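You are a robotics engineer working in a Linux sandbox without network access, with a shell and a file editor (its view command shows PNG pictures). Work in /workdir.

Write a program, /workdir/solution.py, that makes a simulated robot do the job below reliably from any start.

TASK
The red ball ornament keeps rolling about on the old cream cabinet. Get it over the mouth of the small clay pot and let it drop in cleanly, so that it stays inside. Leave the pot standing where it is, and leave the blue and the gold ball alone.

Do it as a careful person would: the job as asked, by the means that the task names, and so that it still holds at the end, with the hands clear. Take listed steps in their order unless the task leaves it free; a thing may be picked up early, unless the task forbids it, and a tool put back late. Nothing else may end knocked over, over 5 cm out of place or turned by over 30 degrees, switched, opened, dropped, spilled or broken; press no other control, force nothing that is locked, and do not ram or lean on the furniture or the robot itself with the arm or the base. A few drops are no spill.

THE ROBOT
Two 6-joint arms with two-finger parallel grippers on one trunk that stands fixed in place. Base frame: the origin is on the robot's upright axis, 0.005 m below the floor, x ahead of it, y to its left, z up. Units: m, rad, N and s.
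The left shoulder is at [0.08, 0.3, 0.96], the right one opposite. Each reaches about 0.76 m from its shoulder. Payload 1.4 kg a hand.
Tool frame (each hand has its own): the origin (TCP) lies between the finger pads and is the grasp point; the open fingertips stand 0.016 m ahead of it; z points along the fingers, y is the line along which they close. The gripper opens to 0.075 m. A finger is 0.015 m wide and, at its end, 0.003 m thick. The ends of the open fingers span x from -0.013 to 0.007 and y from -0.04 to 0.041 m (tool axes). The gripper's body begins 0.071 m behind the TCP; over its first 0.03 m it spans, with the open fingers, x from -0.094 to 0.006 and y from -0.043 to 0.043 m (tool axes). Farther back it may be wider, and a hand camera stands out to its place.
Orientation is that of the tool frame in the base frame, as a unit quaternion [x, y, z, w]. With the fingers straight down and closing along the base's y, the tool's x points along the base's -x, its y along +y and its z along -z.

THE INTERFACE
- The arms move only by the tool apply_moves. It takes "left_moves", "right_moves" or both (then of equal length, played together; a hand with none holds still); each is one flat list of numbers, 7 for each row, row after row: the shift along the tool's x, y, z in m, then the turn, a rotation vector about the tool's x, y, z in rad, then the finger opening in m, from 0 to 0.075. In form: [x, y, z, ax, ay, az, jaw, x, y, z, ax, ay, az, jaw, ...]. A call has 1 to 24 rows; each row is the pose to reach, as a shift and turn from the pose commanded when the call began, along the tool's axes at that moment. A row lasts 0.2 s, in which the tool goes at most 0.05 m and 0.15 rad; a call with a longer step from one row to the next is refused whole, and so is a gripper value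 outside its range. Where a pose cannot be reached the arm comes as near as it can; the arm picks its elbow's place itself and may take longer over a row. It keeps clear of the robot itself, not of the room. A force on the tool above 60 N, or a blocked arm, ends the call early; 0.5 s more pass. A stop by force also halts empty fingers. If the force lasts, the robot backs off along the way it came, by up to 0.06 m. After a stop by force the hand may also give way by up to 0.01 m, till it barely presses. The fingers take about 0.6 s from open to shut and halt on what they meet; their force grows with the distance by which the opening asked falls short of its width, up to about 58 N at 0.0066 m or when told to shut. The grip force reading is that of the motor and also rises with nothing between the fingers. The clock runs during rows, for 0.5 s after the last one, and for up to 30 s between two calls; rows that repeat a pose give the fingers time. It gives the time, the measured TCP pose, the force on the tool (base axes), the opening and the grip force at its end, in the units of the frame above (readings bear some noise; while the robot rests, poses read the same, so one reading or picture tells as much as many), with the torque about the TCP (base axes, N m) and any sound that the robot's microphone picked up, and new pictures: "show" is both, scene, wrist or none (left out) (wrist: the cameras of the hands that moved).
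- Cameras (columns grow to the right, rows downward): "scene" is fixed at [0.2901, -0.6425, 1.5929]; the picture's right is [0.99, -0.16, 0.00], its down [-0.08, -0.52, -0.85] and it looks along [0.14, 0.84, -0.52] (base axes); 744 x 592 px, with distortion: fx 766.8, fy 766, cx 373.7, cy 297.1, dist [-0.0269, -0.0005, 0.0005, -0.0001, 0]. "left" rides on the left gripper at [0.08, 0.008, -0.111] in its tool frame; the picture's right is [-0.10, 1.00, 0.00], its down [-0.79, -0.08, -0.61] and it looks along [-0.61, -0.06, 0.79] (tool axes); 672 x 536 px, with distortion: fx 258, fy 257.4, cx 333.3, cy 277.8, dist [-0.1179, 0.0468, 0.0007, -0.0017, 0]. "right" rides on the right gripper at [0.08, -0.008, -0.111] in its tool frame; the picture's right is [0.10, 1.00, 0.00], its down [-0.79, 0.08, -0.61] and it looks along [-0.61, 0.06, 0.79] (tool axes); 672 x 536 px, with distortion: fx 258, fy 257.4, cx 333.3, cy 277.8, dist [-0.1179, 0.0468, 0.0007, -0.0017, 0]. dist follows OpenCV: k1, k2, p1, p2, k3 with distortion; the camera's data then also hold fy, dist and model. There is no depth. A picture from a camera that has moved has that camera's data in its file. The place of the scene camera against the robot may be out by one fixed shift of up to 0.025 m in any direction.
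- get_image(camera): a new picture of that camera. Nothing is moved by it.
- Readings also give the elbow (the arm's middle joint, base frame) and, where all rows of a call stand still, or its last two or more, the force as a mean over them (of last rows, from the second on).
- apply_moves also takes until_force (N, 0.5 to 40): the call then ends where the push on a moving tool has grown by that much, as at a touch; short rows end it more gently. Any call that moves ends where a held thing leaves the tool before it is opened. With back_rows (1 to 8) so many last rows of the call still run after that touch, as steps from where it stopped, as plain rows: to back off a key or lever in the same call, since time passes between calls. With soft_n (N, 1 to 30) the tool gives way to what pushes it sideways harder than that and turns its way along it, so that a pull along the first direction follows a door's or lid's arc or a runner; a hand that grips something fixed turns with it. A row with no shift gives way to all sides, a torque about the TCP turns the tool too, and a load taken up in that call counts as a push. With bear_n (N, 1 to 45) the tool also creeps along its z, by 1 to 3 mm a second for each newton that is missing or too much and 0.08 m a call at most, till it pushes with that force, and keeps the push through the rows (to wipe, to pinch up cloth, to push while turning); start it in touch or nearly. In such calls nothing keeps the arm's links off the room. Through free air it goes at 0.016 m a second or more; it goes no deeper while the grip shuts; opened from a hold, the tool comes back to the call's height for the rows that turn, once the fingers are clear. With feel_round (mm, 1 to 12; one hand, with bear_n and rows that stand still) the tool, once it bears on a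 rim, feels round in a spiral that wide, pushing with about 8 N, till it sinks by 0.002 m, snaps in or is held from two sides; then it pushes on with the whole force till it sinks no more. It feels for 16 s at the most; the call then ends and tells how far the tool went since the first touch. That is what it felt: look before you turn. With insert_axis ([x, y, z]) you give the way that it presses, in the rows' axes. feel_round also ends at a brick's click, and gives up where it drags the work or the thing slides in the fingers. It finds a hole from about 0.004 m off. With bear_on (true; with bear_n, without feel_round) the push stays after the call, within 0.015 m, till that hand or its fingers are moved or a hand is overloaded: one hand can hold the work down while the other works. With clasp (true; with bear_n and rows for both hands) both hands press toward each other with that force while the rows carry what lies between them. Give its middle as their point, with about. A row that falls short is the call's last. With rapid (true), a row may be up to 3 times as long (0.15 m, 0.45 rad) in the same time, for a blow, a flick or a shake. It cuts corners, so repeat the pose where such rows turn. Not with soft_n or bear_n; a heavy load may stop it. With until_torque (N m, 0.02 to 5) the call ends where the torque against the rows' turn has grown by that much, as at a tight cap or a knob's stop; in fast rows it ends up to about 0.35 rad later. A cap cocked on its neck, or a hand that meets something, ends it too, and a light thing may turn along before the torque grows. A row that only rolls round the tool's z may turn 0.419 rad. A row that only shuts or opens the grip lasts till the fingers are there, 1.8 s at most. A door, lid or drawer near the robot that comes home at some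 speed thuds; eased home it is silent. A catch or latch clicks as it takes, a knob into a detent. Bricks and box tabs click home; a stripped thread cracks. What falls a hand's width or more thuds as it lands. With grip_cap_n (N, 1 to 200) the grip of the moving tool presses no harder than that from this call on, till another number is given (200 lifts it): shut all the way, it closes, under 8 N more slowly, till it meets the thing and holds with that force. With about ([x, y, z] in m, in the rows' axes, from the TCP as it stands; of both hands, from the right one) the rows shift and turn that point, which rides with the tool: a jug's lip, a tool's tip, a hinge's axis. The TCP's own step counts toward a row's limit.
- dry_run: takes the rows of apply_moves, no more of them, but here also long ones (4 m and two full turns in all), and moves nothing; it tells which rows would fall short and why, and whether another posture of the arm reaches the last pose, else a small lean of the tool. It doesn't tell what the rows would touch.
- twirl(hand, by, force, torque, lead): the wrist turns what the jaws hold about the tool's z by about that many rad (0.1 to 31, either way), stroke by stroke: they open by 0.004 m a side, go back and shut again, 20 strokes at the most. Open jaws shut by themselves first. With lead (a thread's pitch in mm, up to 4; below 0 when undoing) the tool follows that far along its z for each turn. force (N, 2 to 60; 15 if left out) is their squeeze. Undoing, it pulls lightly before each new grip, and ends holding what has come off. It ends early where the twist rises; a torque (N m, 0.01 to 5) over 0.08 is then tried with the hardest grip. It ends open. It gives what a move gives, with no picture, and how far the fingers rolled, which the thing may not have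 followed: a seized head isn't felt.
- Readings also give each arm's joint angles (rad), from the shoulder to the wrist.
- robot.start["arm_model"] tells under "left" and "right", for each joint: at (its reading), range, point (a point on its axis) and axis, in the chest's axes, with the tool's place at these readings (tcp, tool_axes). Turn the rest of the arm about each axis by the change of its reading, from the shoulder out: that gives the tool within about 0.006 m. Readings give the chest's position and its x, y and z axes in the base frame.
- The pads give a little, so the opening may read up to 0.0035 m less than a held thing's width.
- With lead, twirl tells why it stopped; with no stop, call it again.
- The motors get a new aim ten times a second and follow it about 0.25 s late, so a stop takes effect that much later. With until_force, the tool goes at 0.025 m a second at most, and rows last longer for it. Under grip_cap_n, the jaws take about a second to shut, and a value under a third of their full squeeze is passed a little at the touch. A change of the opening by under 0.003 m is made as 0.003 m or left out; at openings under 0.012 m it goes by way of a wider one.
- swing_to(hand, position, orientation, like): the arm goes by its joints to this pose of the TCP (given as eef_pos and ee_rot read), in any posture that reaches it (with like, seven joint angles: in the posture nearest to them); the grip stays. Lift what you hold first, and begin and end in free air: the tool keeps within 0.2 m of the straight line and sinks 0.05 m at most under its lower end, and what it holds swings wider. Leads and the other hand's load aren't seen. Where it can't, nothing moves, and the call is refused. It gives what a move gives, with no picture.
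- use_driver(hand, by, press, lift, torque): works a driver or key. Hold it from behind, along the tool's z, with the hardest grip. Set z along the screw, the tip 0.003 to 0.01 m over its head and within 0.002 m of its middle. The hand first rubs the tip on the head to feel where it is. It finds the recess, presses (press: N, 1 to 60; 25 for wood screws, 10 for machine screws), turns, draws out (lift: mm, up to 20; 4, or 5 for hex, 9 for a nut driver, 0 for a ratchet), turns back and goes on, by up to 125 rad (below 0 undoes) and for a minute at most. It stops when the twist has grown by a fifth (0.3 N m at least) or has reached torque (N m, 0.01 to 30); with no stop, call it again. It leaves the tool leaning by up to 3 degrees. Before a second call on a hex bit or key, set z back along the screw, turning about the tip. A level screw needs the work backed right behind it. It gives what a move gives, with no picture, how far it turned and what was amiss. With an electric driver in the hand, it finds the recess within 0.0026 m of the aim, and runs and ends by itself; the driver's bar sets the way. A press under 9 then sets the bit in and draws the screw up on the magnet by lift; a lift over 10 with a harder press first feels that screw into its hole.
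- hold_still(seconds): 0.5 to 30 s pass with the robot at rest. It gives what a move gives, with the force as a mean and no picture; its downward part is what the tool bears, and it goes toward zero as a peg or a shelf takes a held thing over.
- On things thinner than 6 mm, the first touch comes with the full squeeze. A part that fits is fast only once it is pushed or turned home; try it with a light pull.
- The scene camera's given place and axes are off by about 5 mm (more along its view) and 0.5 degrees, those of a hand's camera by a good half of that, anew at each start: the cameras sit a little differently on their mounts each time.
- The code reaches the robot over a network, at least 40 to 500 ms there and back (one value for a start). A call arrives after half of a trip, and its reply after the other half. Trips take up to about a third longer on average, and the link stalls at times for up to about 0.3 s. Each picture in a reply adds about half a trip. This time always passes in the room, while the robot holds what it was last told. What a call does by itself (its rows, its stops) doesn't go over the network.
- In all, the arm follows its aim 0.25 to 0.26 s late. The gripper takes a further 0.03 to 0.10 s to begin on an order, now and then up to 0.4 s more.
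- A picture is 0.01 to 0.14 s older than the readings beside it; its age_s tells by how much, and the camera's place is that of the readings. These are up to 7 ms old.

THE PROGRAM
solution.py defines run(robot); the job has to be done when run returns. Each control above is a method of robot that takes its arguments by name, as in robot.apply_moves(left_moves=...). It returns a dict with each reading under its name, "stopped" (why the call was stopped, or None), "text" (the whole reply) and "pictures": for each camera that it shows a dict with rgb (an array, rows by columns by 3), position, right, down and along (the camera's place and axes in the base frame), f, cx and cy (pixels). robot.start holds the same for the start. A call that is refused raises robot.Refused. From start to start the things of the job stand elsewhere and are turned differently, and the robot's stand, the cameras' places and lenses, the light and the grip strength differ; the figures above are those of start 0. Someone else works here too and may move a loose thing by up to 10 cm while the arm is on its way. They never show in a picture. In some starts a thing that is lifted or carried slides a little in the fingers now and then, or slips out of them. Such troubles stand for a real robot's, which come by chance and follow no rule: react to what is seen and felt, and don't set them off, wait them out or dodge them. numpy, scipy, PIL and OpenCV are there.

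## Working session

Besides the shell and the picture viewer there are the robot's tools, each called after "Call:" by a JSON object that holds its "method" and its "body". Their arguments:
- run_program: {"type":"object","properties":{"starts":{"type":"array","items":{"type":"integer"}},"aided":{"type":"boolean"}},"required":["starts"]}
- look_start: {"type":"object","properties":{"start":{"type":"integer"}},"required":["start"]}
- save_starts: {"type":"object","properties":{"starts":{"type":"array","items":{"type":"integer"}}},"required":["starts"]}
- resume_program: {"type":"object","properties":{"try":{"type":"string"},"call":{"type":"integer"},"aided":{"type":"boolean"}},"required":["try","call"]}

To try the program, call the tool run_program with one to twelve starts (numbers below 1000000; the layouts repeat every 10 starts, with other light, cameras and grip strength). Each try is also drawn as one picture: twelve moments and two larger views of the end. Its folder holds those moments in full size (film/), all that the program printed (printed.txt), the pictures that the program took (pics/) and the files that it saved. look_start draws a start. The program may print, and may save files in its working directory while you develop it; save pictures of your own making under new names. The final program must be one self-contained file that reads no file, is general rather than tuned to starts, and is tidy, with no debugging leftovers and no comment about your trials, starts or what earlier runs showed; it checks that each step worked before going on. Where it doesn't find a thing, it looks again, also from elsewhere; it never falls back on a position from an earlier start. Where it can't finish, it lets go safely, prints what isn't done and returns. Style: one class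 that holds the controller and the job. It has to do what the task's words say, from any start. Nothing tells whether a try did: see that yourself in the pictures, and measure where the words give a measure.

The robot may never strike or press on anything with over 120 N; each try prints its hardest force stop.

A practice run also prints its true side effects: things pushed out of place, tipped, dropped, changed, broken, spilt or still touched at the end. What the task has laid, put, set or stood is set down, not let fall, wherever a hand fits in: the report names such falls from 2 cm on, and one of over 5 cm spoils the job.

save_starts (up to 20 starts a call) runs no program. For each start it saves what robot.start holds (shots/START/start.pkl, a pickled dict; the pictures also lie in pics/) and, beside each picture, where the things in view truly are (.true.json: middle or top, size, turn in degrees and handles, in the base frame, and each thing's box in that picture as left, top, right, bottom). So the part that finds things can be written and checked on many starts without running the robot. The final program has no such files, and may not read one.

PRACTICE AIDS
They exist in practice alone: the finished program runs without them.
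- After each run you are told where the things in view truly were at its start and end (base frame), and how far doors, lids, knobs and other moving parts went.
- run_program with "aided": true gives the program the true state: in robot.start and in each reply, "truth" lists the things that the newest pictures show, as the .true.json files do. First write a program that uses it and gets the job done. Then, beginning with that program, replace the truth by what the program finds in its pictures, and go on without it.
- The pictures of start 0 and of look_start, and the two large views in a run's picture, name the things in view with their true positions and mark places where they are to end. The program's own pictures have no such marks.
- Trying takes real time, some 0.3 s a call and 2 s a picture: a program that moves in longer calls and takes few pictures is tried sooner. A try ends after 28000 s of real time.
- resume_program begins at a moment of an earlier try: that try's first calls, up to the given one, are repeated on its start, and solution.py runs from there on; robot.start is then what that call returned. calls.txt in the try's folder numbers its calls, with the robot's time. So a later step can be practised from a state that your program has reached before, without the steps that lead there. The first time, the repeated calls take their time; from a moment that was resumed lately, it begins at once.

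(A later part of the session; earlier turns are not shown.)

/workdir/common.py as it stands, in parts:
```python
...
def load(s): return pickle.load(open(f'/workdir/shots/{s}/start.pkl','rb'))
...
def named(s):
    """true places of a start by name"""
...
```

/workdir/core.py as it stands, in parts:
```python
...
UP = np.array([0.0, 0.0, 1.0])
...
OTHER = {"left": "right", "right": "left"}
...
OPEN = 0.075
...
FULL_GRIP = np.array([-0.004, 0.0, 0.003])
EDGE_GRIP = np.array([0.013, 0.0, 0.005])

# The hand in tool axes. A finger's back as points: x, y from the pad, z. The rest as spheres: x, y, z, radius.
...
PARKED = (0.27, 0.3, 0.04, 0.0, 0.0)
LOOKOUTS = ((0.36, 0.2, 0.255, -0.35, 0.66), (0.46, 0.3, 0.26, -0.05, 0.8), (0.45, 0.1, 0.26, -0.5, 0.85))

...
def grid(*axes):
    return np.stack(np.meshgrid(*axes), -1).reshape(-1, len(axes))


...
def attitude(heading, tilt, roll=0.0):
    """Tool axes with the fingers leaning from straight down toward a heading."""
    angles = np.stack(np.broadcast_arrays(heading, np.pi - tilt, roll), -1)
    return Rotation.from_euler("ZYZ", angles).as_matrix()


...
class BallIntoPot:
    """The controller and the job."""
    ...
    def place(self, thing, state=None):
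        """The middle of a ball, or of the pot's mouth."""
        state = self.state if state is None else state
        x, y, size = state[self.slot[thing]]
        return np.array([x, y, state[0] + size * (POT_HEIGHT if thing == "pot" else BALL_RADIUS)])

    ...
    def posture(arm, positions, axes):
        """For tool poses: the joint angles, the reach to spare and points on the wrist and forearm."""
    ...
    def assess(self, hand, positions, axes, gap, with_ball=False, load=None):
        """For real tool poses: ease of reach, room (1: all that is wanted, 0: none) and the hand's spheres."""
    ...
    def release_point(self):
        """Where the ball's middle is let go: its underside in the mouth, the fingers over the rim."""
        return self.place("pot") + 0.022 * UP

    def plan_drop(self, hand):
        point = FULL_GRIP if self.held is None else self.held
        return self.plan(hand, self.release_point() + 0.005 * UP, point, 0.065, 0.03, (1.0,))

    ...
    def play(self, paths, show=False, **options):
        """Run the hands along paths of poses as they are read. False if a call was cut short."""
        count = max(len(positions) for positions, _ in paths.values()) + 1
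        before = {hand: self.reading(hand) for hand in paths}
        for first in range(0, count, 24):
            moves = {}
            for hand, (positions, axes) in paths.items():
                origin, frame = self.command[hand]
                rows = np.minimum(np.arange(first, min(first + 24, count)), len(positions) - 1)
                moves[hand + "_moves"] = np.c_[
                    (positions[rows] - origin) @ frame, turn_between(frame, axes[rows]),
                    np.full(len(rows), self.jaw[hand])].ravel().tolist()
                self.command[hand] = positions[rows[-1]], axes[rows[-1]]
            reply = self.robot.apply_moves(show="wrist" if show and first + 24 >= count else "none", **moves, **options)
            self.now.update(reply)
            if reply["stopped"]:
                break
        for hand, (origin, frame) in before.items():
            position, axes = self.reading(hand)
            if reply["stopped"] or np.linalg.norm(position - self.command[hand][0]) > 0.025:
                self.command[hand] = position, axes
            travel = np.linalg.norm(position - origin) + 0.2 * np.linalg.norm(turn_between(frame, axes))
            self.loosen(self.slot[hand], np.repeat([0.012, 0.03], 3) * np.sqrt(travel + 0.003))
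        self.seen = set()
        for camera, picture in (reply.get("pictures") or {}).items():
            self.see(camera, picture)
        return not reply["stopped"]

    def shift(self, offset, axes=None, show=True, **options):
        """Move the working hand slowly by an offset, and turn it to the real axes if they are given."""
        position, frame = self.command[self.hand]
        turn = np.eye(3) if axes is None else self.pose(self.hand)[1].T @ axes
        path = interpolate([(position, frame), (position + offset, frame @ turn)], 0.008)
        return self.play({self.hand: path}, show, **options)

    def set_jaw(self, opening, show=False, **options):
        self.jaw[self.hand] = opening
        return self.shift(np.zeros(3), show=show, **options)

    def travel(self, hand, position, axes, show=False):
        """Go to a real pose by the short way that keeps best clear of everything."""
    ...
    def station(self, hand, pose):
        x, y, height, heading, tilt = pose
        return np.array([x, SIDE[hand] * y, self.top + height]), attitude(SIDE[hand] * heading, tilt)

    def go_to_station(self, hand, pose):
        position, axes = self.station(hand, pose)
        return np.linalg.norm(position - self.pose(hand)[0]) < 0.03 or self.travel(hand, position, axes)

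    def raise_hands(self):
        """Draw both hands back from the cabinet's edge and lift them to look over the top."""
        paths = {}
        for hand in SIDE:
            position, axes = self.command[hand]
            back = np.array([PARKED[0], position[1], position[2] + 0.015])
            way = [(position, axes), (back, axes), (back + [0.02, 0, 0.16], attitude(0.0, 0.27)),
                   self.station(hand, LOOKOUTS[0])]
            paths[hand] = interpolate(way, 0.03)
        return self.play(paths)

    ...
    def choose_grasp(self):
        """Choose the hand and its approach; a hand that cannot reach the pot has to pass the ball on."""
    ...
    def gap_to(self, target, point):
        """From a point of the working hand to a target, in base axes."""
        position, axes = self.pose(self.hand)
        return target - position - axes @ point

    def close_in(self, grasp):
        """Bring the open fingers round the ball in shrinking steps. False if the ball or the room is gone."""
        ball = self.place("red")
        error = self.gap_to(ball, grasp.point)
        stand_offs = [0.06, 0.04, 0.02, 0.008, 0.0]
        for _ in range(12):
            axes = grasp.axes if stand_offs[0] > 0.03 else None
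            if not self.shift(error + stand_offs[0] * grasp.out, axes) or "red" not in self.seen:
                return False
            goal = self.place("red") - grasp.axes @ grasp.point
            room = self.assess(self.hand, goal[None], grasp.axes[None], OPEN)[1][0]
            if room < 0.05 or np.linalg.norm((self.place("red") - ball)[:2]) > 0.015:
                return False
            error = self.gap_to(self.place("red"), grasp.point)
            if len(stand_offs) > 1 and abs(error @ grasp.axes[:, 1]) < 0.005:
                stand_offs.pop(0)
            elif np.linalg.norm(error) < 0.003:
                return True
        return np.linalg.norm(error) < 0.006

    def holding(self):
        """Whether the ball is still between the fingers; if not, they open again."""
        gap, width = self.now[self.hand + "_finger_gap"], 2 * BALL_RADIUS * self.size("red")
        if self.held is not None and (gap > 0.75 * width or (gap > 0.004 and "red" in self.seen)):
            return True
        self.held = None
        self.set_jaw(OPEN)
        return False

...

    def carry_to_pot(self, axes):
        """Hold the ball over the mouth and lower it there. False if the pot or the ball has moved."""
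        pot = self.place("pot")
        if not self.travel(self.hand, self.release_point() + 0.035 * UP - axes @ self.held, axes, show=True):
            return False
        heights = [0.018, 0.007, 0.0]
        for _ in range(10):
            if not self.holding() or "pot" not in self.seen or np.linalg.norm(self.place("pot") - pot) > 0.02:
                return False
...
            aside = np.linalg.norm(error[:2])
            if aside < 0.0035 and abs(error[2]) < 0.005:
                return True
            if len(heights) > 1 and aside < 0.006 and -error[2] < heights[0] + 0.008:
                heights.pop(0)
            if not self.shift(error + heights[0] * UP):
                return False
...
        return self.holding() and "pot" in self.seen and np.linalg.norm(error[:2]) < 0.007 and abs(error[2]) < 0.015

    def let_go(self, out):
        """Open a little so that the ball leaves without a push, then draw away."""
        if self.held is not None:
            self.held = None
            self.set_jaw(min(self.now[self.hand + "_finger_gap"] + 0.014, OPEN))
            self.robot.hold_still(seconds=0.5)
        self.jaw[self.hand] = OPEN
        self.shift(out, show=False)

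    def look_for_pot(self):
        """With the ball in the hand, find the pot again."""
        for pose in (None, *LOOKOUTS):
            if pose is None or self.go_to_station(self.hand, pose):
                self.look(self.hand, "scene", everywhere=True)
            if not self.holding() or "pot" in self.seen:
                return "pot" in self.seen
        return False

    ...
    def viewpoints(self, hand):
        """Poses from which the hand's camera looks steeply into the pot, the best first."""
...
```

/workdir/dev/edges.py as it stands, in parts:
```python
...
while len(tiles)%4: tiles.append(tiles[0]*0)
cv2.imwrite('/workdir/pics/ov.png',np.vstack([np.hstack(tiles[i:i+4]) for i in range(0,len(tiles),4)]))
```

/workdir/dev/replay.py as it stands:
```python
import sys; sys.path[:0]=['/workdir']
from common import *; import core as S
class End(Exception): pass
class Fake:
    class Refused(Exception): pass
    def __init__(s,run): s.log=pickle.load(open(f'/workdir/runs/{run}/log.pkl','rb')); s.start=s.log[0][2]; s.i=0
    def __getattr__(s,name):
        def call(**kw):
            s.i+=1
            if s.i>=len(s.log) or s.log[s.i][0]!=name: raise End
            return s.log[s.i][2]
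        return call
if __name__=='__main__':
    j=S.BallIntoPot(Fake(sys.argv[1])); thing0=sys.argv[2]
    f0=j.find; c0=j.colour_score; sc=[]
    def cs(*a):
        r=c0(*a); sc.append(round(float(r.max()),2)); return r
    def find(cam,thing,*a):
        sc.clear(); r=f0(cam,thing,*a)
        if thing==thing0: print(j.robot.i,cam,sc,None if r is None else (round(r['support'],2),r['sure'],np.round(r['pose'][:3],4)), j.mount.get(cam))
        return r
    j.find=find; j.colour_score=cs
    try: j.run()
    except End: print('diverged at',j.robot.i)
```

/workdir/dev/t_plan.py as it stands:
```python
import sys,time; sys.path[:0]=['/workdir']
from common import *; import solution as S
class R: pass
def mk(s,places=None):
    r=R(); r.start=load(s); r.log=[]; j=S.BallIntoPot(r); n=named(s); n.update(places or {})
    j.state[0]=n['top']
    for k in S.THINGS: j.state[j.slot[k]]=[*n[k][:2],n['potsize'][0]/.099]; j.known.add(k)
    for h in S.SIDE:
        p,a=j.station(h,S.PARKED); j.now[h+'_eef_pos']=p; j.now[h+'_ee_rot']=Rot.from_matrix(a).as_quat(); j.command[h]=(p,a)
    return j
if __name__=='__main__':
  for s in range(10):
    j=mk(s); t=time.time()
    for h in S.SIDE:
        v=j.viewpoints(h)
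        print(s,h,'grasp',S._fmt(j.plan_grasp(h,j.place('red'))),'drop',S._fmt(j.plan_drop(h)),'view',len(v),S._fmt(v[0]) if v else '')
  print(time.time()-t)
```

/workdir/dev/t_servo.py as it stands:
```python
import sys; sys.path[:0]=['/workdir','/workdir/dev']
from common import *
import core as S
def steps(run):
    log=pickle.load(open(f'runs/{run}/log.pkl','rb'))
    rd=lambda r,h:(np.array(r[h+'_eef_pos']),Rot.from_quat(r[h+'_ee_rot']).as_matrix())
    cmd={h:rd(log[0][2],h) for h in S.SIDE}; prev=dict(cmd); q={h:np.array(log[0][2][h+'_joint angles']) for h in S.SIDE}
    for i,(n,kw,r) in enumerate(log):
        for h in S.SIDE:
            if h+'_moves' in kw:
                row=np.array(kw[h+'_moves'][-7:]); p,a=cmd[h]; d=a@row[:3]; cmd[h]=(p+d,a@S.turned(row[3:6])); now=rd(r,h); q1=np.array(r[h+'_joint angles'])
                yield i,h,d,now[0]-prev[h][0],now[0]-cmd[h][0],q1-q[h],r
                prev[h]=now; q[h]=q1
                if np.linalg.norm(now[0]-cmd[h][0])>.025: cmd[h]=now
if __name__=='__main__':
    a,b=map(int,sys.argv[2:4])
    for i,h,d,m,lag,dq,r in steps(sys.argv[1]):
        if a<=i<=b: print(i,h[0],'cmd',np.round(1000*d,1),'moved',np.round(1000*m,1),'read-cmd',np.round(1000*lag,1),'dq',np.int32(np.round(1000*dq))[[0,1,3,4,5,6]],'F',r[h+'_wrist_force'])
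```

```bash
cd /workdir && cat > dev/t_play.py <<'E'
import sys,glob; sys.path[:0]=['/workdir','/workdir/dev']
from t_servo import *
from replay import Fake
import matplotlib; matplotlib.use('Agg'); import matplotlib.pyplot as plt
runs=sys.argv[1:]
fig,ax=plt.subplots(len(runs),4,figsize=(14,2.1*len(runs)))
for k,run in enumerate(runs):
    j=S.BallIntoPot(Fake(run)); D=[]
    for i,h,d,m,lag,dq,r,cmd in steps(run,True):
        rd=(np.array(r[h+'_eef_pos']),Rot.from_quat(r[h+'_ee_rot']).as_matrix())
        def ik(p,a):
            w=p+a@j.arm[h]['wrist']-j.arm[h]['base']
            return np.r_[np.arctan2(w[1],w[0]),j.posture(j.arm[h],p[None],a[None])[0][0]]
        D.append((h,dq[[0,1,3,4,5,6]],ik(*cmd)-ik(*rd)))
    h=max(S.SIDE,key=lambda h:sum(d[0]==h for d in D)); D=np.array([d[1:] for d in D if d[0]==h])*1000
    for c in range(4):
        ax[k,c].plot(np.arcsinh(D[:,0,c]/5),D[:,1,c],'o',ms=4); ax[k,c].set_ylim(-45,45); ax[k,c].grid(); ax[k,c].set_title(f'{run} j{c+1}',fontsize=8)
plt.tight_layout(); plt.savefig('pics/ov.png',dpi=90)
E
python - <<'E'
s=open('/workdir/dev/t_servo.py').read()
s=s.replace('def steps(run):','def steps(run,full=False):').replace('yield i,h,d,now[0]-prev[h][0],now[0]-cmd[h][0],q1-q[h],r','yield (i,h,d,now[0]-prev[h][0],now[0]-cmd[h][0],q1-q[h],r)+((cmd[h],) if full else ())')
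open('/workdir/dev/t_servo.py','w').write(s)
E
python dev/t_play.py 010_start3 009_start6 009_start5 009_start8 009_start1
```

```text
Traceback (most recent call last):
  File "/workdir/dev/t_play.py", line 4, in <module>
    import matplotlib; matplotlib.use('Agg'); import matplotlib.pyplot as plt
    ^^^^^^^^^^^^^^^^^
ModuleNotFoundError: No module named 'matplotlib'
```

View /workdir/pics/ov.png

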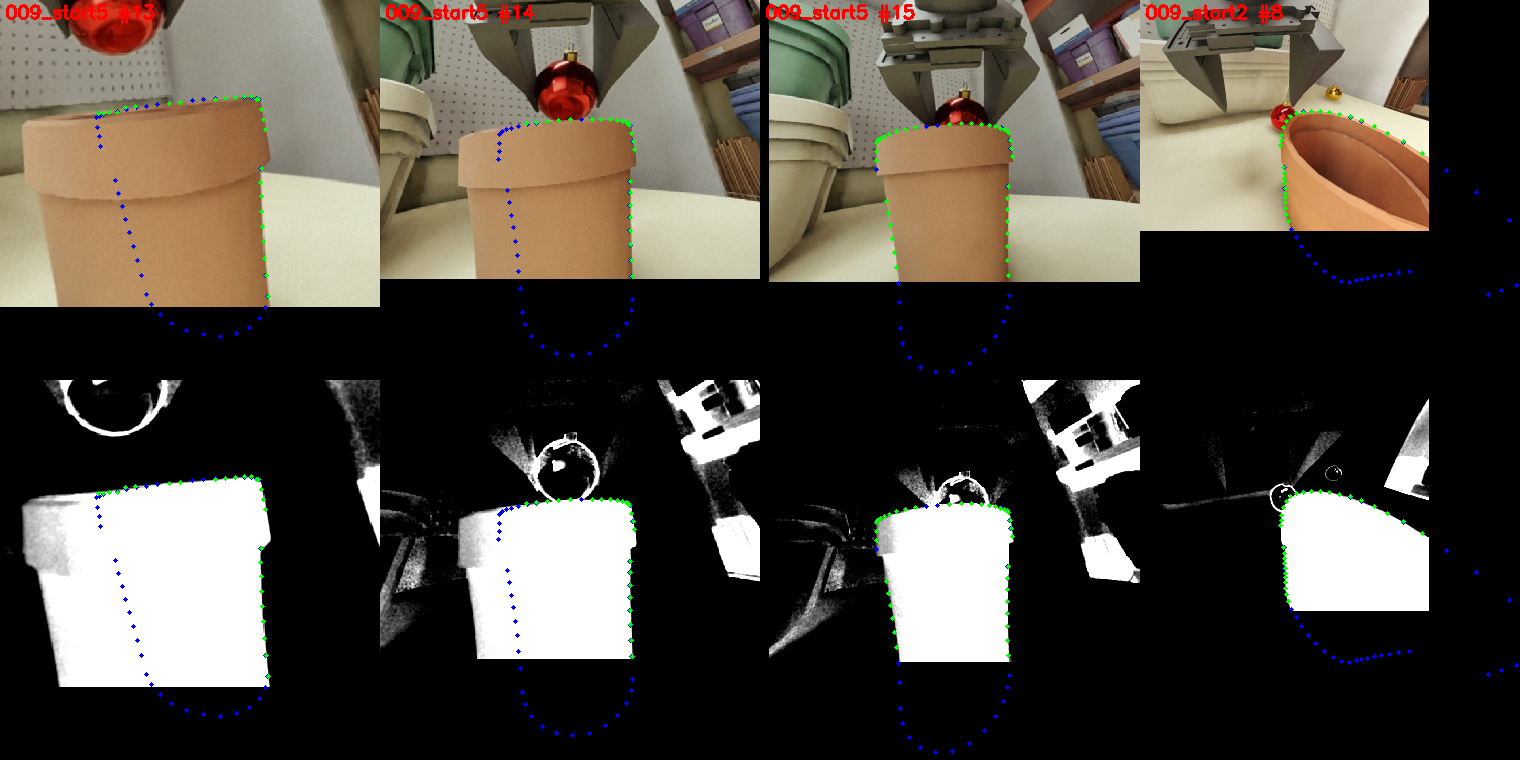

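```bash
cd /workdir && python - <<'E'
s=open('dev/t_play.py').read()
s=s.replace("import matplotlib; matplotlib.use('Agg'); import matplotlib.pyplot as plt\n","")
s=s.replace("fig,ax=plt.subplots(len(runs),4,figsize=(14,2.1*len(runs)))","im=np.full((170*len(runs),1200,3),255,np.uint8)")
i=s.index("        ax[k,c]")
s=s[:i]+'''        t=im[170*k:170*k+165,300*c:300*c+290]; t[:]=240; t[[42,82,122]]=190; t[:,145]=190
        for x,y in zip(np.arcsinh(D[:,0,c]/5),D[:,1,c]): cv2.circle(t,(int(145+22*x),int(82-2*y)),3,(200,0,0),-1)
        cv2.putText(t,f'{run} j{c+1}',(3,14),0,.45,(0,0,0))
cv2.imwrite('pics/ov.png',im)
'''
open('dev/t_play.py','w').write(s)
E
python dev/t_play.py 010_start3 009_start6 009_start5 009_start8 009_start1
```

```text
(no output)
```

View /workdir/pics/ov.png

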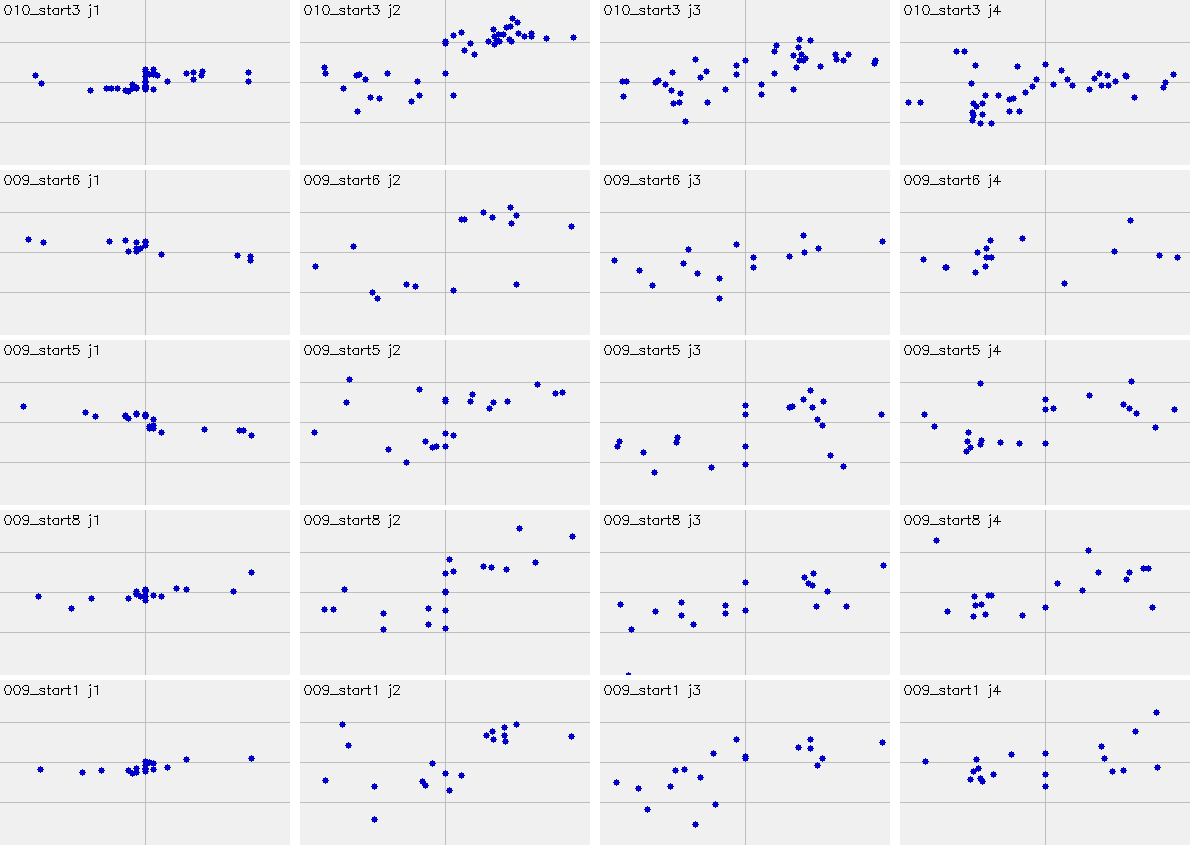

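```bash
cd /workdir && python - <<'E'
s=open('/workdir/core.py').read()
def rep(a,b):
    global s
    assert s.count(a)==1,(a,s.count(a)); s=s.replace(a,b)
def sub(a,b,new):
    global s
    i=s.index(a); k=s.index(b,i)
    s=s[:i]+new+s[k:]
rep('''            if reply["stopped"]:
                break
''','''            cut_short = reply["stopped"] or "out of reach" in reply["text"]
            if cut_short:
                break
''')
rep('if reply["stopped"] or np.linalg.norm(position - self.command[hand][0]) > 0.025:','if cut_short or np.linalg.norm(position - self.command[hand][0]) > 0.04:')
rep('return not reply["stopped"]','return not cut_short')
rep('''            back = np.array([PARKED[0], position[1], position[2] + 0.015])
            way = [(position, axes), (back, axes), (back + [0.02, 0, 0.16], attitude(0.0, 0.27)),
                   self.station(hand, LOOKOUTS[0])]
''','''            back = np.array([PARKED[0], position[1], position[2] + 0.015])
            way = [(position, axes), (back, axes), self.station(hand, RAISED), self.station(hand, LOOKOUTS[0])]
''')
rep('LOOKOUTS = (','RAISED = (0.29, 0.3, 0.15, 0.0, 0.33)\nLOOKOUTS = (')
sub('    def close_in','    def holding','''    def close_in(self, grasp):
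        """Bring the open fingers round the ball in shrinking steps. False if the ball or the room is gone."""
        ball = self.place("red")
        stand_offs = [0.06, 0.04, 0.022, 0.01, 0.002]
        step = self.gap_to(ball, grasp.point) + stand_offs[0] * grasp.out
        for count in range(14):
            if not self.shift(step, grasp.axes if stand_offs[0] > 0.03 else None) or "red" not in self.seen:
                return False
            goal = self.place("red") - grasp.axes @ grasp.point
            room = self.assess(self.hand, goal[None], grasp.axes[None], OPEN)[1][0]
            if room < 0.05 or np.linalg.norm((self.place("red") - ball)[:2]) > 0.015:
                return False
            error = self.gap_to(self.place("red"), grasp.point)
            if np.all(np.abs(error @ grasp.axes + [0, 0, 0.002]) < GRIP_TOLERANCE * max(1, count / 8)):
                return True
            if len(stand_offs) > 1 and abs(error @ grasp.axes[:, 1]) < 0.005:
                stand_offs.pop(0)
            # Small steps are cut back, since joints that stick overshoot when they come free.
            step = (error + stand_offs[0] * grasp.out) * (1 if len(stand_offs) > 1 else 0.7)
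        return False

''')
rep('EDGE_GRIP = np.array([0.013, 0.0, 0.005])\n','EDGE_GRIP = np.array([0.012, 0.0, 0.005])\nGRIP_TOLERANCE = np.array([0.0045, 0.0035, 0.005])\n')
sub('    def carry_to_pot','    def look_for_pot','''    def carry_to_pot(self, axes):
        """Hold the ball over the mouth and lower it there. False if the pot or the ball has moved."""
        pot = self.place("pot")
        if not self.travel(self.hand, self.release_point() + 0.035 * UP - axes @ self.held, axes, show=True):
            return False
        heights = [0.02, 0.009, 0.002]
        for count in range(12):
            if not self.holding() or "pot" not in self.seen or np.linalg.norm(self.place("pot") - pot) > 0.02:
                return False
            error = self.gap_to(self.release_point(), self.held)
            aside, slack = np.linalg.norm(error[:2]), max(1, count / 6)
            if aside < 0.004 * slack and abs(error[2]) < 0.007 * slack:
                return True
            if len(heights) > 1 and aside < 0.006 * slack and -error[2] < heights[0] + 0.008:
                heights.pop(0)
            if not self.shift((error + heights[0] * UP) * (1 if len(heights) > 1 else 0.7)):
                return False
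        return False

    def let_go(self, out):
        """Open a little so that the ball leaves without a push, then draw away."""
        if self.held is not None:
            self.held = None
            self.set_jaw(min(self.now[self.hand + "_finger_gap"] + 0.014, OPEN))
            self.robot.hold_still(seconds=0.5)
        self.shift(out, show=False)
        self.jaw[self.hand] = OPEN

''')
open('/workdir/core.py','w').write(s)
E
cat core.py dev/wrap.py > solution.py; cat > dev/t_paths.py <<'E'
"""offline: is there a path for every leg, also after a thing was moved?"""
import sys; sys.path[:0]=['/workdir','/workdir/dev']
from t_plan import *
import collections
rng=np.random.default_rng(1); cnt=collections.Counter(); N=int(sys.argv[1])
def ideal(j):
    j.worst=9
    def play(paths,show=False,**o):
        for h,(p,a) in paths.items():
            e,r,_=j.assess(h,p,a,S.OPEN if j.held is None else .054,False,j.held); j.last=(e.min(),r.min())
            j.now[h+'_eef_pos']=p[-1]; j.now[h+'_ee_rot']=Rot.from_matrix(a[-1]).as_quat(); j.command[h]=(p[-1],a[-1])
        return True
    j.play=play
for s in range(10):
  n=named(s)
  r=R(); r.start=load(s); r.log=[]; j=S.BallIntoPot(r); j.state[0]=n['top']; ideal(j); j.raise_hands(); print(s,'raise ease %.2f'%j.last[0],np.round(r.start['left_eef_pos'],2),np.round(r.start['right_eef_pos'],2))
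  for k in range(N):
    j=mk(s); ideal(j); thing=[None,'red','pot'][(k>0)*(1+k%2)]
    while thing:
        a=rng.uniform(0,6.283); d=rng.uniform(.05,.1); p=n[thing][:2]+d*np.array([np.cos(a),np.sin(a)]); rad=lambda t:.05 if t=='pot' else .027
        if not(any(np.linalg.norm(p-n[t][:2])<rad(t)+rad(thing)+.015 for t in S.THINGS if t!=thing) or(p[0]+rad(thing)>.7 and p[1]>0.0)): break
    def leg(name,ok):
        cnt[name,bool(ok)]+=1
        if not ok: print('  ',s,thing,name,np.round(j.place('red')[:2],3),np.round(j.place('pot')[:2],3),j.hand)
        return ok
    def go():
        g=j.choose_grasp()
        return g and leg('park other',j.go_to_station(S.OTHER[j.hand],S.PARKED)) and leg('stand-off',j.travel(j.hand,j.place('red')-g.axes@g.point+S.STAND_OFF*g.out,g.axes)) and g
    for h in S.SIDE: leg('lookout',j.go_to_station(h,S.LOOKOUTS[0]))
    g=go()
    if thing: j.state[j.slot[thing][:2]]=p; g=go()
    if not g or g.point is S.EDGE_GRIP: continue
    j.shift(-.045*g.out); j.held=g.point; j.jaw[j.hand]=0; j.now[j.hand+'_finger_gap']=.052; d=j.plan_drop(j.hand)
    if not leg('carry',d.fits and j.travel(j.hand,j.release_point()+.035*S.UP-d.axes@j.held,d.axes)): continue
    j.held=None; j.jaw[j.hand]=S.OPEN; j.state[j.slot['red'][:2]]=j.place('pot')[:2]
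    leg('view',any(j.travel(j.hand,*p) for p in j.viewpoints(j.hand)[:3])); leg('park',j.go_to_station(j.hand,S.PARKED))
print(cnt)
E
python dev/t_paths.py 21
```

```text
0 raise ease 1.35 [0.3  0.3  0.89] [ 0.31 -0.3   0.88]
1 raise ease 1.48 [0.31 0.3  0.89] [ 0.3  -0.3   0.88]
2 raise ease 1.59 [0.3  0.3  0.89] [ 0.31 -0.3   0.88]
3 raise ease 1.30 [0.3  0.3  0.88] [ 0.31 -0.3   0.88]
4 raise ease 1.67 [0.4  0.3  0.89] [ 0.31 -0.3   0.88]
5 raise ease 1.41 [0.31 0.3  0.88] [ 0.4  -0.3   0.88]
   5 pot view [ 0.706 -0.097] [ 0.706 -0.097] left
   5 pot view [ 0.755 -0.019] [ 0.755 -0.019] left
6 raise ease 1.21 [0.31 0.3  0.88] [ 0.4  -0.3   0.88]
   6 pot view [ 0.575 -0.238] [ 0.575 -0.238] left
   6 pot view [ 0.569 -0.198] [ 0.569 -0.198] left
   6 pot view [ 0.617 -0.19 ] [ 0.617 -0.19 ] left
7 raise ease 1.72 [0.3  0.3  0.89] [ 0.31 -0.3   0.88]
8 raise ease 1.57 [0.4  0.3  0.88] [ 0.31 -0.3   0.88]
9 raise ease 1.41 [0.3  0.3  0.88] [ 0.31 -0.3   0.88]
Counter({('lookout', True): 420, ('park other', True): 410, ('stand-off', True): 410, ('carry', True): 206, ('park', True): 206, ('view', True): 201, ('view', False): 5})
```

Call:
{"method": "run_program", "body": {"starts": [100,101,102,103,104,105,106,107,108,109,112,122], "aided": true}}

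```text
start 100: the program ran to its end; ended at 47 s after 22 calls; force stops 0; side effects: none; picture: runs/011_start100/film.png
truly, at the start (base frame, m): ball ornament middle [0.455, 0.252, 0.935], turned 93.0 degrees; clay pot middle [0.577, 0.04, 0.952], turned -117.0 degrees; ball ornament middle [0.549, 0.376, 0.935], turned 179.0 degrees; old cabinet left drawer middle [0.567, 0.232, 0.761], slid to 0.0 (shut 0.0, open 0.38); old cabinet right drawer middle [0.56, -0.147, 0.761], slid to 0.0 (shut 0.0, open 0.38); ball ornament middle [0.718, -0.195, 0.935], turned 179.0 degrees
truly, at the end (base frame, m): ball ornament middle [0.578, 0.041, 0.939], turned 36.0 degrees; clay pot middle [0.577, 0.04, 0.952], turned -117.0 degrees; ball ornament middle [0.549, 0.376, 0.935], turned 179.0 degrees; old cabinet left drawer middle [0.567, 0.232, 0.761], slid to 0.0 (shut 0.0, open 0.38); old cabinet right drawer middle [0.56, -0.147, 0.761], slid to 0.0 (shut 0.0, open 0.38)
truly, parts that move: old cabinet left drawer slides from 0 (shut) to 380 (open) mm: 0 at the start, 0 to 0 on the way, 0 at the end; old cabinet right drawer slides from 0 (shut) to 380 (open) mm: 0 at the start, 0 to 0 on the way, 0 at the end
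Done: the red ball lies in the clay pot.

start 101: the program ran to its end; ended at 60 s after 27 calls; force stops 0; side effects: none; picture: runs/011_start101/film.png
truly, at the start (base frame, m): ball ornament middle [0.653, -0.117, 0.931], turned 30.0 degrees; clay pot middle [0.568, -0.289, 0.947], turned 134.0 degrees; old cabinet right drawer middle [0.561, -0.171, 0.756], slid to 0.0 (shut 0.0, open 0.38); old cabinet left drawer middle [0.578, 0.208, 0.756], slid to 0.0 (shut 0.0, open 0.38); ball ornament middle [0.549, 0.007, 0.931], turned 177.0 degrees; ball ornament middle [0.719, -0.224, 0.931], turned 177.0 degrees
truly, at the end (base frame, m): ball ornament middle [0.566, -0.287, 0.935], turned 77.0 degrees; clay pot middle [0.568, -0.289, 0.947], turned 134.0 degrees; old cabinet right drawer middle [0.561, -0.171, 0.756], slid to 0.0 (shut 0.0, open 0.38); old cabinet left drawer middle [0.578, 0.208, 0.756], slid to 0.0 (shut 0.0, open 0.38); ball ornament middle [0.549, 0.007, 0.931], turned 177.0 degrees
truly, parts that move: old cabinet right drawer slides from 0 (shut) to 380 (open) mm: 0 at the start, 0 to 0 on the way, 0 at the end; old cabinet left drawer slides from 0 (shut) to 380 (open) mm: 0 at the start, 0 to 0 on the way, 0 at the end
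Done: the red ball lies in the clay pot.

start 102: the program ran to its end; ended at 48 s after 23 calls; force stops 0; side effects: none; picture: runs/011_start102/film.png
truly, at the start (base frame, m): ball ornament middle [0.611, 0.13, 0.926], turned -45.0 degrees; clay pot middle [0.495, 0.127, 0.943], turned 10.0 degrees; ball ornament middle [0.535, 0.378, 0.926], turned 179.0 degrees; old cabinet left drawer middle [0.553, 0.21, 0.752], slid to 0.0 (shut 0.0, open 0.38); old cabinet right drawer middle [0.546, -0.169, 0.752], slid to 0.0 (shut 0.0, open 0.38); ball ornament middle [0.705, -0.217, 0.926], turned 179.0 degrees
truly, at the end (base frame, m): ball ornament middle [0.496, 0.126, 0.929], turned 34.0 degrees; clay pot middle [0.495, 0.127, 0.943], turned 10.0 degrees; ball ornament middle [0.535, 0.378, 0.926], turned 179.0 degrees; old cabinet right drawer middle [0.546, -0.169, 0.752], slid to 0.0 (shut 0.0, open 0.38); old cabinet left drawer middle [0.553, 0.21, 0.752], slid to 0.0 (shut 0.0, open 0.38); ball ornament middle [0.705, -0.217, 0.926], turned 179.0 degrees
truly, parts that move: old cabinet left drawer slides from 0 (shut) to 380 (open) mm: 0 at the start, 0 to 0 on the way, 0 at the end; old cabinet right drawer slides from 0 (shut) to 380 (open) mm: 0 at the start, 0 to 0 on the way, 0 at the end
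Done: the red ball lies in the clay pot.

start 103: the program ran to its end; ended at 48 s after 21 calls; force stops 0; side effects: none; picture: runs/011_start103/film.png
truly, at the start (base frame, m): ball ornament middle [0.649, -0.072, 0.936], turned 34.0 degrees; clay pot middle [0.623, -0.303, 0.951], turned -91.0 degrees; old cabinet left drawer middle [0.552, 0.234, 0.763], slid to 0.0 (shut 0.0, open 0.38); old cabinet right drawer middle [0.572, -0.145, 0.763], slid to 0.0 (shut 0.0, open 0.38); ball ornament middle [0.543, 0.027, 0.936], turned -177.0 degrees; ball ornament middle [0.734, -0.182, 0.936], turned -177.0 degrees
truly, at the end (base frame, m): ball ornament middle [0.624, -0.299, 0.939], turned 2.0 degrees; clay pot middle [0.623, -0.303, 0.951], turned -91.0 degrees; old cabinet left drawer middle [0.552, 0.234, 0.763], slid to 0.0 (shut 0.0, open 0.38); ball ornament middle [0.543, 0.027, 0.936], turned -177.0 degrees; old cabinet right drawer middle [0.572, -0.145, 0.763], slid to 0.0 (shut 0.0, open 0.38)
truly, parts that move: old cabinet left drawer slides from 0 (shut) to 380 (open) mm: 0 at the start, 0 to 0 on the way, 0 at the end; old cabinet right drawer slides from 0 (shut) to 380 (open) mm: 0 at the start, 0 to 0 on the way, 0 at the end
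Done: the red ball lies in the clay pot.

start 104: the program ran to its end; ended at 43 s after 21 calls; force stops 0; side effects: none; picture: runs/011_start104/film.png
truly, at the start (base frame, m): ball ornament middle [0.521, -0.157, 0.923], turned -24.0 degrees; clay pot middle [0.632, -0.221, 0.939], turned -80.0 degrees; old cabinet left drawer middle [0.627, 0.187, 0.749], slid to 0.0 (shut 0.0, open 0.38); old cabinet right drawer middle [0.608, -0.192, 0.749], slid to 0.0 (shut 0.0, open 0.38); ball ornament middle [0.596, -0.033, 0.923], turned 177.0 degrees
truly, at the end (base frame, m): ball ornament middle [0.633, -0.222, 0.926], turned -43.0 degrees; clay pot middle [0.632, -0.222, 0.939], turned -80.0 degrees; old cabinet left drawer middle [0.627, 0.187, 0.749], slid to 0.0 (shut 0.0, open 0.38); old cabinet right drawer middle [0.608, -0.192, 0.749], slid to 0.0 (shut 0.0, open 0.38); ball ornament middle [0.596, -0.033, 0.923], turned 177.0 degrees
truly, parts that move: old cabinet left drawer slides from 0 (shut) to 380 (open) mm: 0 at the start, 0 to 0 on the way, 0 at the end; old cabinet right drawer slides from 0 (shut) to 380 (open) mm: 0 at the start, 0 to 0 on the way, 0 at the end
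Done: the red ball lies in the clay pot.

start 105: the program ran to its end; ended at 53 s after 30 calls; force stops 0; side effects: none; picture: runs/011_start105/film.png
truly, at the start (base frame, m): ball ornament middle [0.503, 0.183, 0.932], turned -175.0 degrees; clay pot middle [0.684, -0.004, 0.948], turned 138.0 degrees; ball ornament middle [0.517, 0.272, 0.932], turned -173.0 degrees; old cabinet left drawer middle [0.601, 0.307, 0.759], slid to 0.0 (shut 0.0, open 0.38); old cabinet right drawer middle [0.644, -0.07, 0.759], slid to 0.0 (shut 0.0, open 0.38)
truly, at the end (base frame, m): ball ornament middle [0.679, 0.001, 0.936], turned -177.0 degrees; clay pot middle [0.683, -0.003, 0.948], turned 138.0 degrees; ball ornament middle [0.517, 0.272, 0.932], turned -173.0 degrees; old cabinet left drawer middle [0.601, 0.307, 0.759], slid to 0.0 (shut 0.0, open 0.38)
truly, parts that move: old cabinet left drawer slides from 0 (shut) to 380 (open) mm: 0 at the start, 0 to 0 on the way, 0 at the end; old cabinet right drawer slides from 0 (shut) to 380 (open) mm: 0 at the start, 0 to 0 on the way, 0 at the end
Done: the red ball lies in the clay pot.

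start 106: the program ran to its end; ended at 59 s after 21 calls; force stops 0; side effects: none; picture: runs/011_start106/film.png
truly, at the start (base frame, m): ball ornament middle [0.643, 0.045, 0.94], turned -69.0 degrees; clay pot middle [0.543, -0.152, 0.957], turned -58.0 degrees; old cabinet left drawer middle [0.6, 0.279, 0.766], slid to 0.0 (shut 0.0, open 0.38); ball ornament middle [0.596, 0.145, 0.94], turned -173.0 degrees; old cabinet right drawer middle [0.646, -0.098, 0.766], slid to 0.0 (shut 0.0, open 0.38); ball ornament middle [0.809, -0.123, 0.94], turned -173.0 degrees
truly, at the end (base frame, m): ball ornament middle [0.542, -0.153, 0.944], turned -101.0 degrees; clay pot middle [0.543, -0.153, 0.957], turned -58.0 degrees; ball ornament middle [0.596, 0.145, 0.94], turned -173.0 degrees; old cabinet left drawer middle [0.6, 0.279, 0.766], slid to 0.0 (shut 0.0, open 0.38)
truly, parts that move: old cabinet left drawer slides from 0 (shut) to 380 (open) mm: 0 at the start, 0 to 0 on the way, 0 at the end; old cabinet right drawer slides from 0 (shut) to 380 (open) mm: 0 at the start, 0 to 0 on the way, 0 at the end
Done: the red ball lies in the clay pot.

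start 107: the program ran to its end; ended at 43 s after 22 calls; force stops 0; side effects: none; picture: runs/011_start107/film.png
truly, at the start (base frame, m): ball ornament middle [0.516, 0.046, 0.921], turned 136.0 degrees; clay pot middle [0.498, -0.096, 0.936], turned -26.0 degrees; old cabinet right drawer middle [0.538, -0.149, 0.747], slid to 0.0 (shut 0.0, open 0.38); old cabinet left drawer middle [0.58, 0.228, 0.747], slid to 0.0 (shut 0.0, open 0.38); ball ornament middle [0.618, 0.199, 0.921], turned 174.0 degrees; ball ornament middle [0.691, -0.212, 0.921], turned 174.0 degrees
truly, at the end (base frame, m): ball ornament middle [0.497, -0.095, 0.924], turned 65.0 degrees; clay pot middle [0.498, -0.096, 0.936], turned -26.0 degrees; old cabinet right drawer middle [0.538, -0.149, 0.747], slid to 0.0 (shut 0.0, open 0.38); old cabinet left drawer middle [0.58, 0.228, 0.747], slid to 0.0 (shut 0.0, open 0.38); ball ornament middle [0.618, 0.199, 0.921], turned 174.0 degrees; ball ornament middle [0.691, -0.212, 0.921], turned 174.0 degrees
truly, parts that move: old cabinet right drawer slides from 0 (shut) to 380 (open) mm: 0 at the start, 0 to 0 on the way, 0 at the end; old cabinet left drawer slides from 0 (shut) to 380 (open) mm: 0 at the start, 0 to 0 on the way, 0 at the end
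Done: the red ball lies in the clay pot.

start 108: the program ran to its end; ended at 54 s after 26 calls; force stops 0; side effects: none; picture: runs/011_start108/film.png
truly, at the start (base frame, m): ball ornament middle [0.585, -0.051, 0.927], turned -60.0 degrees; clay pot middle [0.512, -0.257, 0.943], turned -130.0 degrees; old cabinet left drawer middle [0.65, 0.21, 0.753], slid to 0.0 (shut 0.0, open 0.38); ball ornament middle [0.62, 0.099, 0.927], turned 175.0 degrees; old cabinet right drawer middle [0.617, -0.168, 0.753], slid to 0.0 (shut 0.0, open 0.38)
truly, at the end (base frame, m): ball ornament middle [0.512, -0.257, 0.93], turned -26.0 degrees; clay pot middle [0.512, -0.257, 0.943], turned -130.0 degrees; ball ornament middle [0.62, 0.099, 0.927], turned 175.0 degrees; old cabinet right drawer middle [0.617, -0.168, 0.753], slid to 0.0 (shut 0.0, open 0.38); old cabinet left drawer middle [0.65, 0.21, 0.753], slid to 0.0 (shut 0.0, open 0.38)
truly, parts that move: old cabinet left drawer slides from 0 (shut) to 380 (open) mm: 0 at the start, 0 to 0 on the way, 0 at the end; old cabinet right drawer slides from 0 (shut) to 380 (open) mm: 0 at the start, 0 to 0 on the way, 0 at the end
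Done: the red ball lies in the clay pot.

start 109: the program ran to its end; ended at 50 s after 22 calls; force stops 0; side effects: none; picture: runs/011_start109/film.png
truly, at the start (base frame, m): ball ornament middle [0.423, -0.06, 0.932], turned 73.0 degrees; clay pot middle [0.437, -0.207, 0.947], turned -90.0 degrees; ball ornament middle [0.552, 0.158, 0.932], turned 177.0 degrees; old cabinet left drawer middle [0.578, 0.242, 0.759], slid to 0.0 (shut 0.0, open 0.38); old cabinet right drawer middle [0.555, -0.137, 0.759], slid to 0.0 (shut 0.0, open 0.38); ball ornament middle [0.712, -0.192, 0.932], turned 177.0 degrees
truly, at the end (base frame, m): ball ornament middle [0.439, -0.207, 0.934], turned 61.0 degrees; clay pot middle [0.437, -0.207, 0.947], turned -90.0 degrees; ball ornament middle [0.552, 0.158, 0.932], turned 177.0 degrees; old cabinet left drawer middle [0.578, 0.242, 0.759], slid to 0.0 (shut 0.0, open 0.38); old cabinet right drawer middle [0.555, -0.137, 0.759], slid to 0.0 (shut 0.0, open 0.38)
truly, parts that move: old cabinet left drawer slides from 0 (shut) to 380 (open) mm: 0 at the start, 0 to 0 on the way, 0 at the end; old cabinet right drawer slides from 0 (shut) to 380 (open) mm: 0 at the start, 0 to 0 on the way, 0 at the end
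Done: the red ball lies in the clay pot.

start 112: the program ran to its end; ended at 75 s after 45 calls; force stops 0; side effects: none; picture: runs/011_start112/film.png
truly, at the start (base frame, m): ball ornament middle [0.611, 0.13, 0.926], turned -45.0 degrees; clay pot middle [0.495, 0.127, 0.943], turned 10.0 degrees; ball ornament middle [0.535, 0.378, 0.926], turned 179.0 degrees; old cabinet left drawer middle [0.553, 0.21, 0.752], slid to 0.0 (shut 0.0, open 0.38); old cabinet right drawer middle [0.546, -0.169, 0.752], slid to 0.0 (shut 0.0, open 0.38); ball ornament middle [0.705, -0.217, 0.926], turned 179.0 degrees
truly, at the end (base frame, m): ball ornament middle [0.49, 0.128, 0.93], turned -111.0 degrees; clay pot middle [0.494, 0.128, 0.943], turned 10.0 degrees; ball ornament middle [0.535, 0.378, 0.926], turned 179.0 degrees; old cabinet left drawer middle [0.553, 0.21, 0.752], slid to 0.0 (shut 0.0, open 0.38); old cabinet right drawer middle [0.546, -0.169, 0.752], slid to 0.0 (shut 0.0, open 0.38); ball ornament middle [0.705, -0.217, 0.926], turned 179.0 degrees
truly, parts that move: old cabinet left drawer slides from 0 (shut) to 380 (open) mm: 0 at the start, 0 to 0 on the way, 0 at the end; old cabinet right drawer slides from 0 (shut) to 380 (open) mm: 0 at the start, 0 to 0 on the way, 0 at the end
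Done: the red ball lies in the clay pot.

start 122: the program ran to its end; ended at 50 s after 26 calls; force stops 0; side effects: none; picture: runs/011_start122/film.png
truly, at the start (base frame, m): ball ornament middle [0.611, 0.13, 0.926], turned -45.0 degrees; clay pot middle [0.495, 0.127, 0.943], turned 10.0 degrees; ball ornament middle [0.535, 0.378, 0.926], turned 179.0 degrees; old cabinet left drawer middle [0.553, 0.21, 0.752], slid to 0.0 (shut 0.0, open 0.38); old cabinet right drawer middle [0.546, -0.169, 0.752], slid to 0.0 (shut 0.0, open 0.38); ball ornament middle [0.705, -0.217, 0.926], turned 179.0 degrees
truly, at the end (base frame, m): ball ornament middle [0.492, 0.13, 0.93], turned -35.0 degrees; clay pot middle [0.495, 0.127, 0.943], turned 10.0 degrees; ball ornament middle [0.535, 0.378, 0.926], turned 179.0 degrees; old cabinet left drawer middle [0.553, 0.21, 0.752], slid to 0.0 (shut 0.0, open 0.38); old cabinet right drawer middle [0.546, -0.169, 0.752], slid to 0.0 (shut 0.0, open 0.38); ball ornament middle [0.705, -0.217, 0.926], turned 179.0 degrees
truly, parts that move: old cabinet left drawer slides from 0 (shut) to 380 (open) mm: 0 at the start, 0 to 0 on the way, 0 at the end; old cabinet right drawer slides from 0 (shut) to 380 (open) mm: 0 at the start, 0 to 0 on the way, 0 at the end
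Done: the red ball lies in the clay pot.
```

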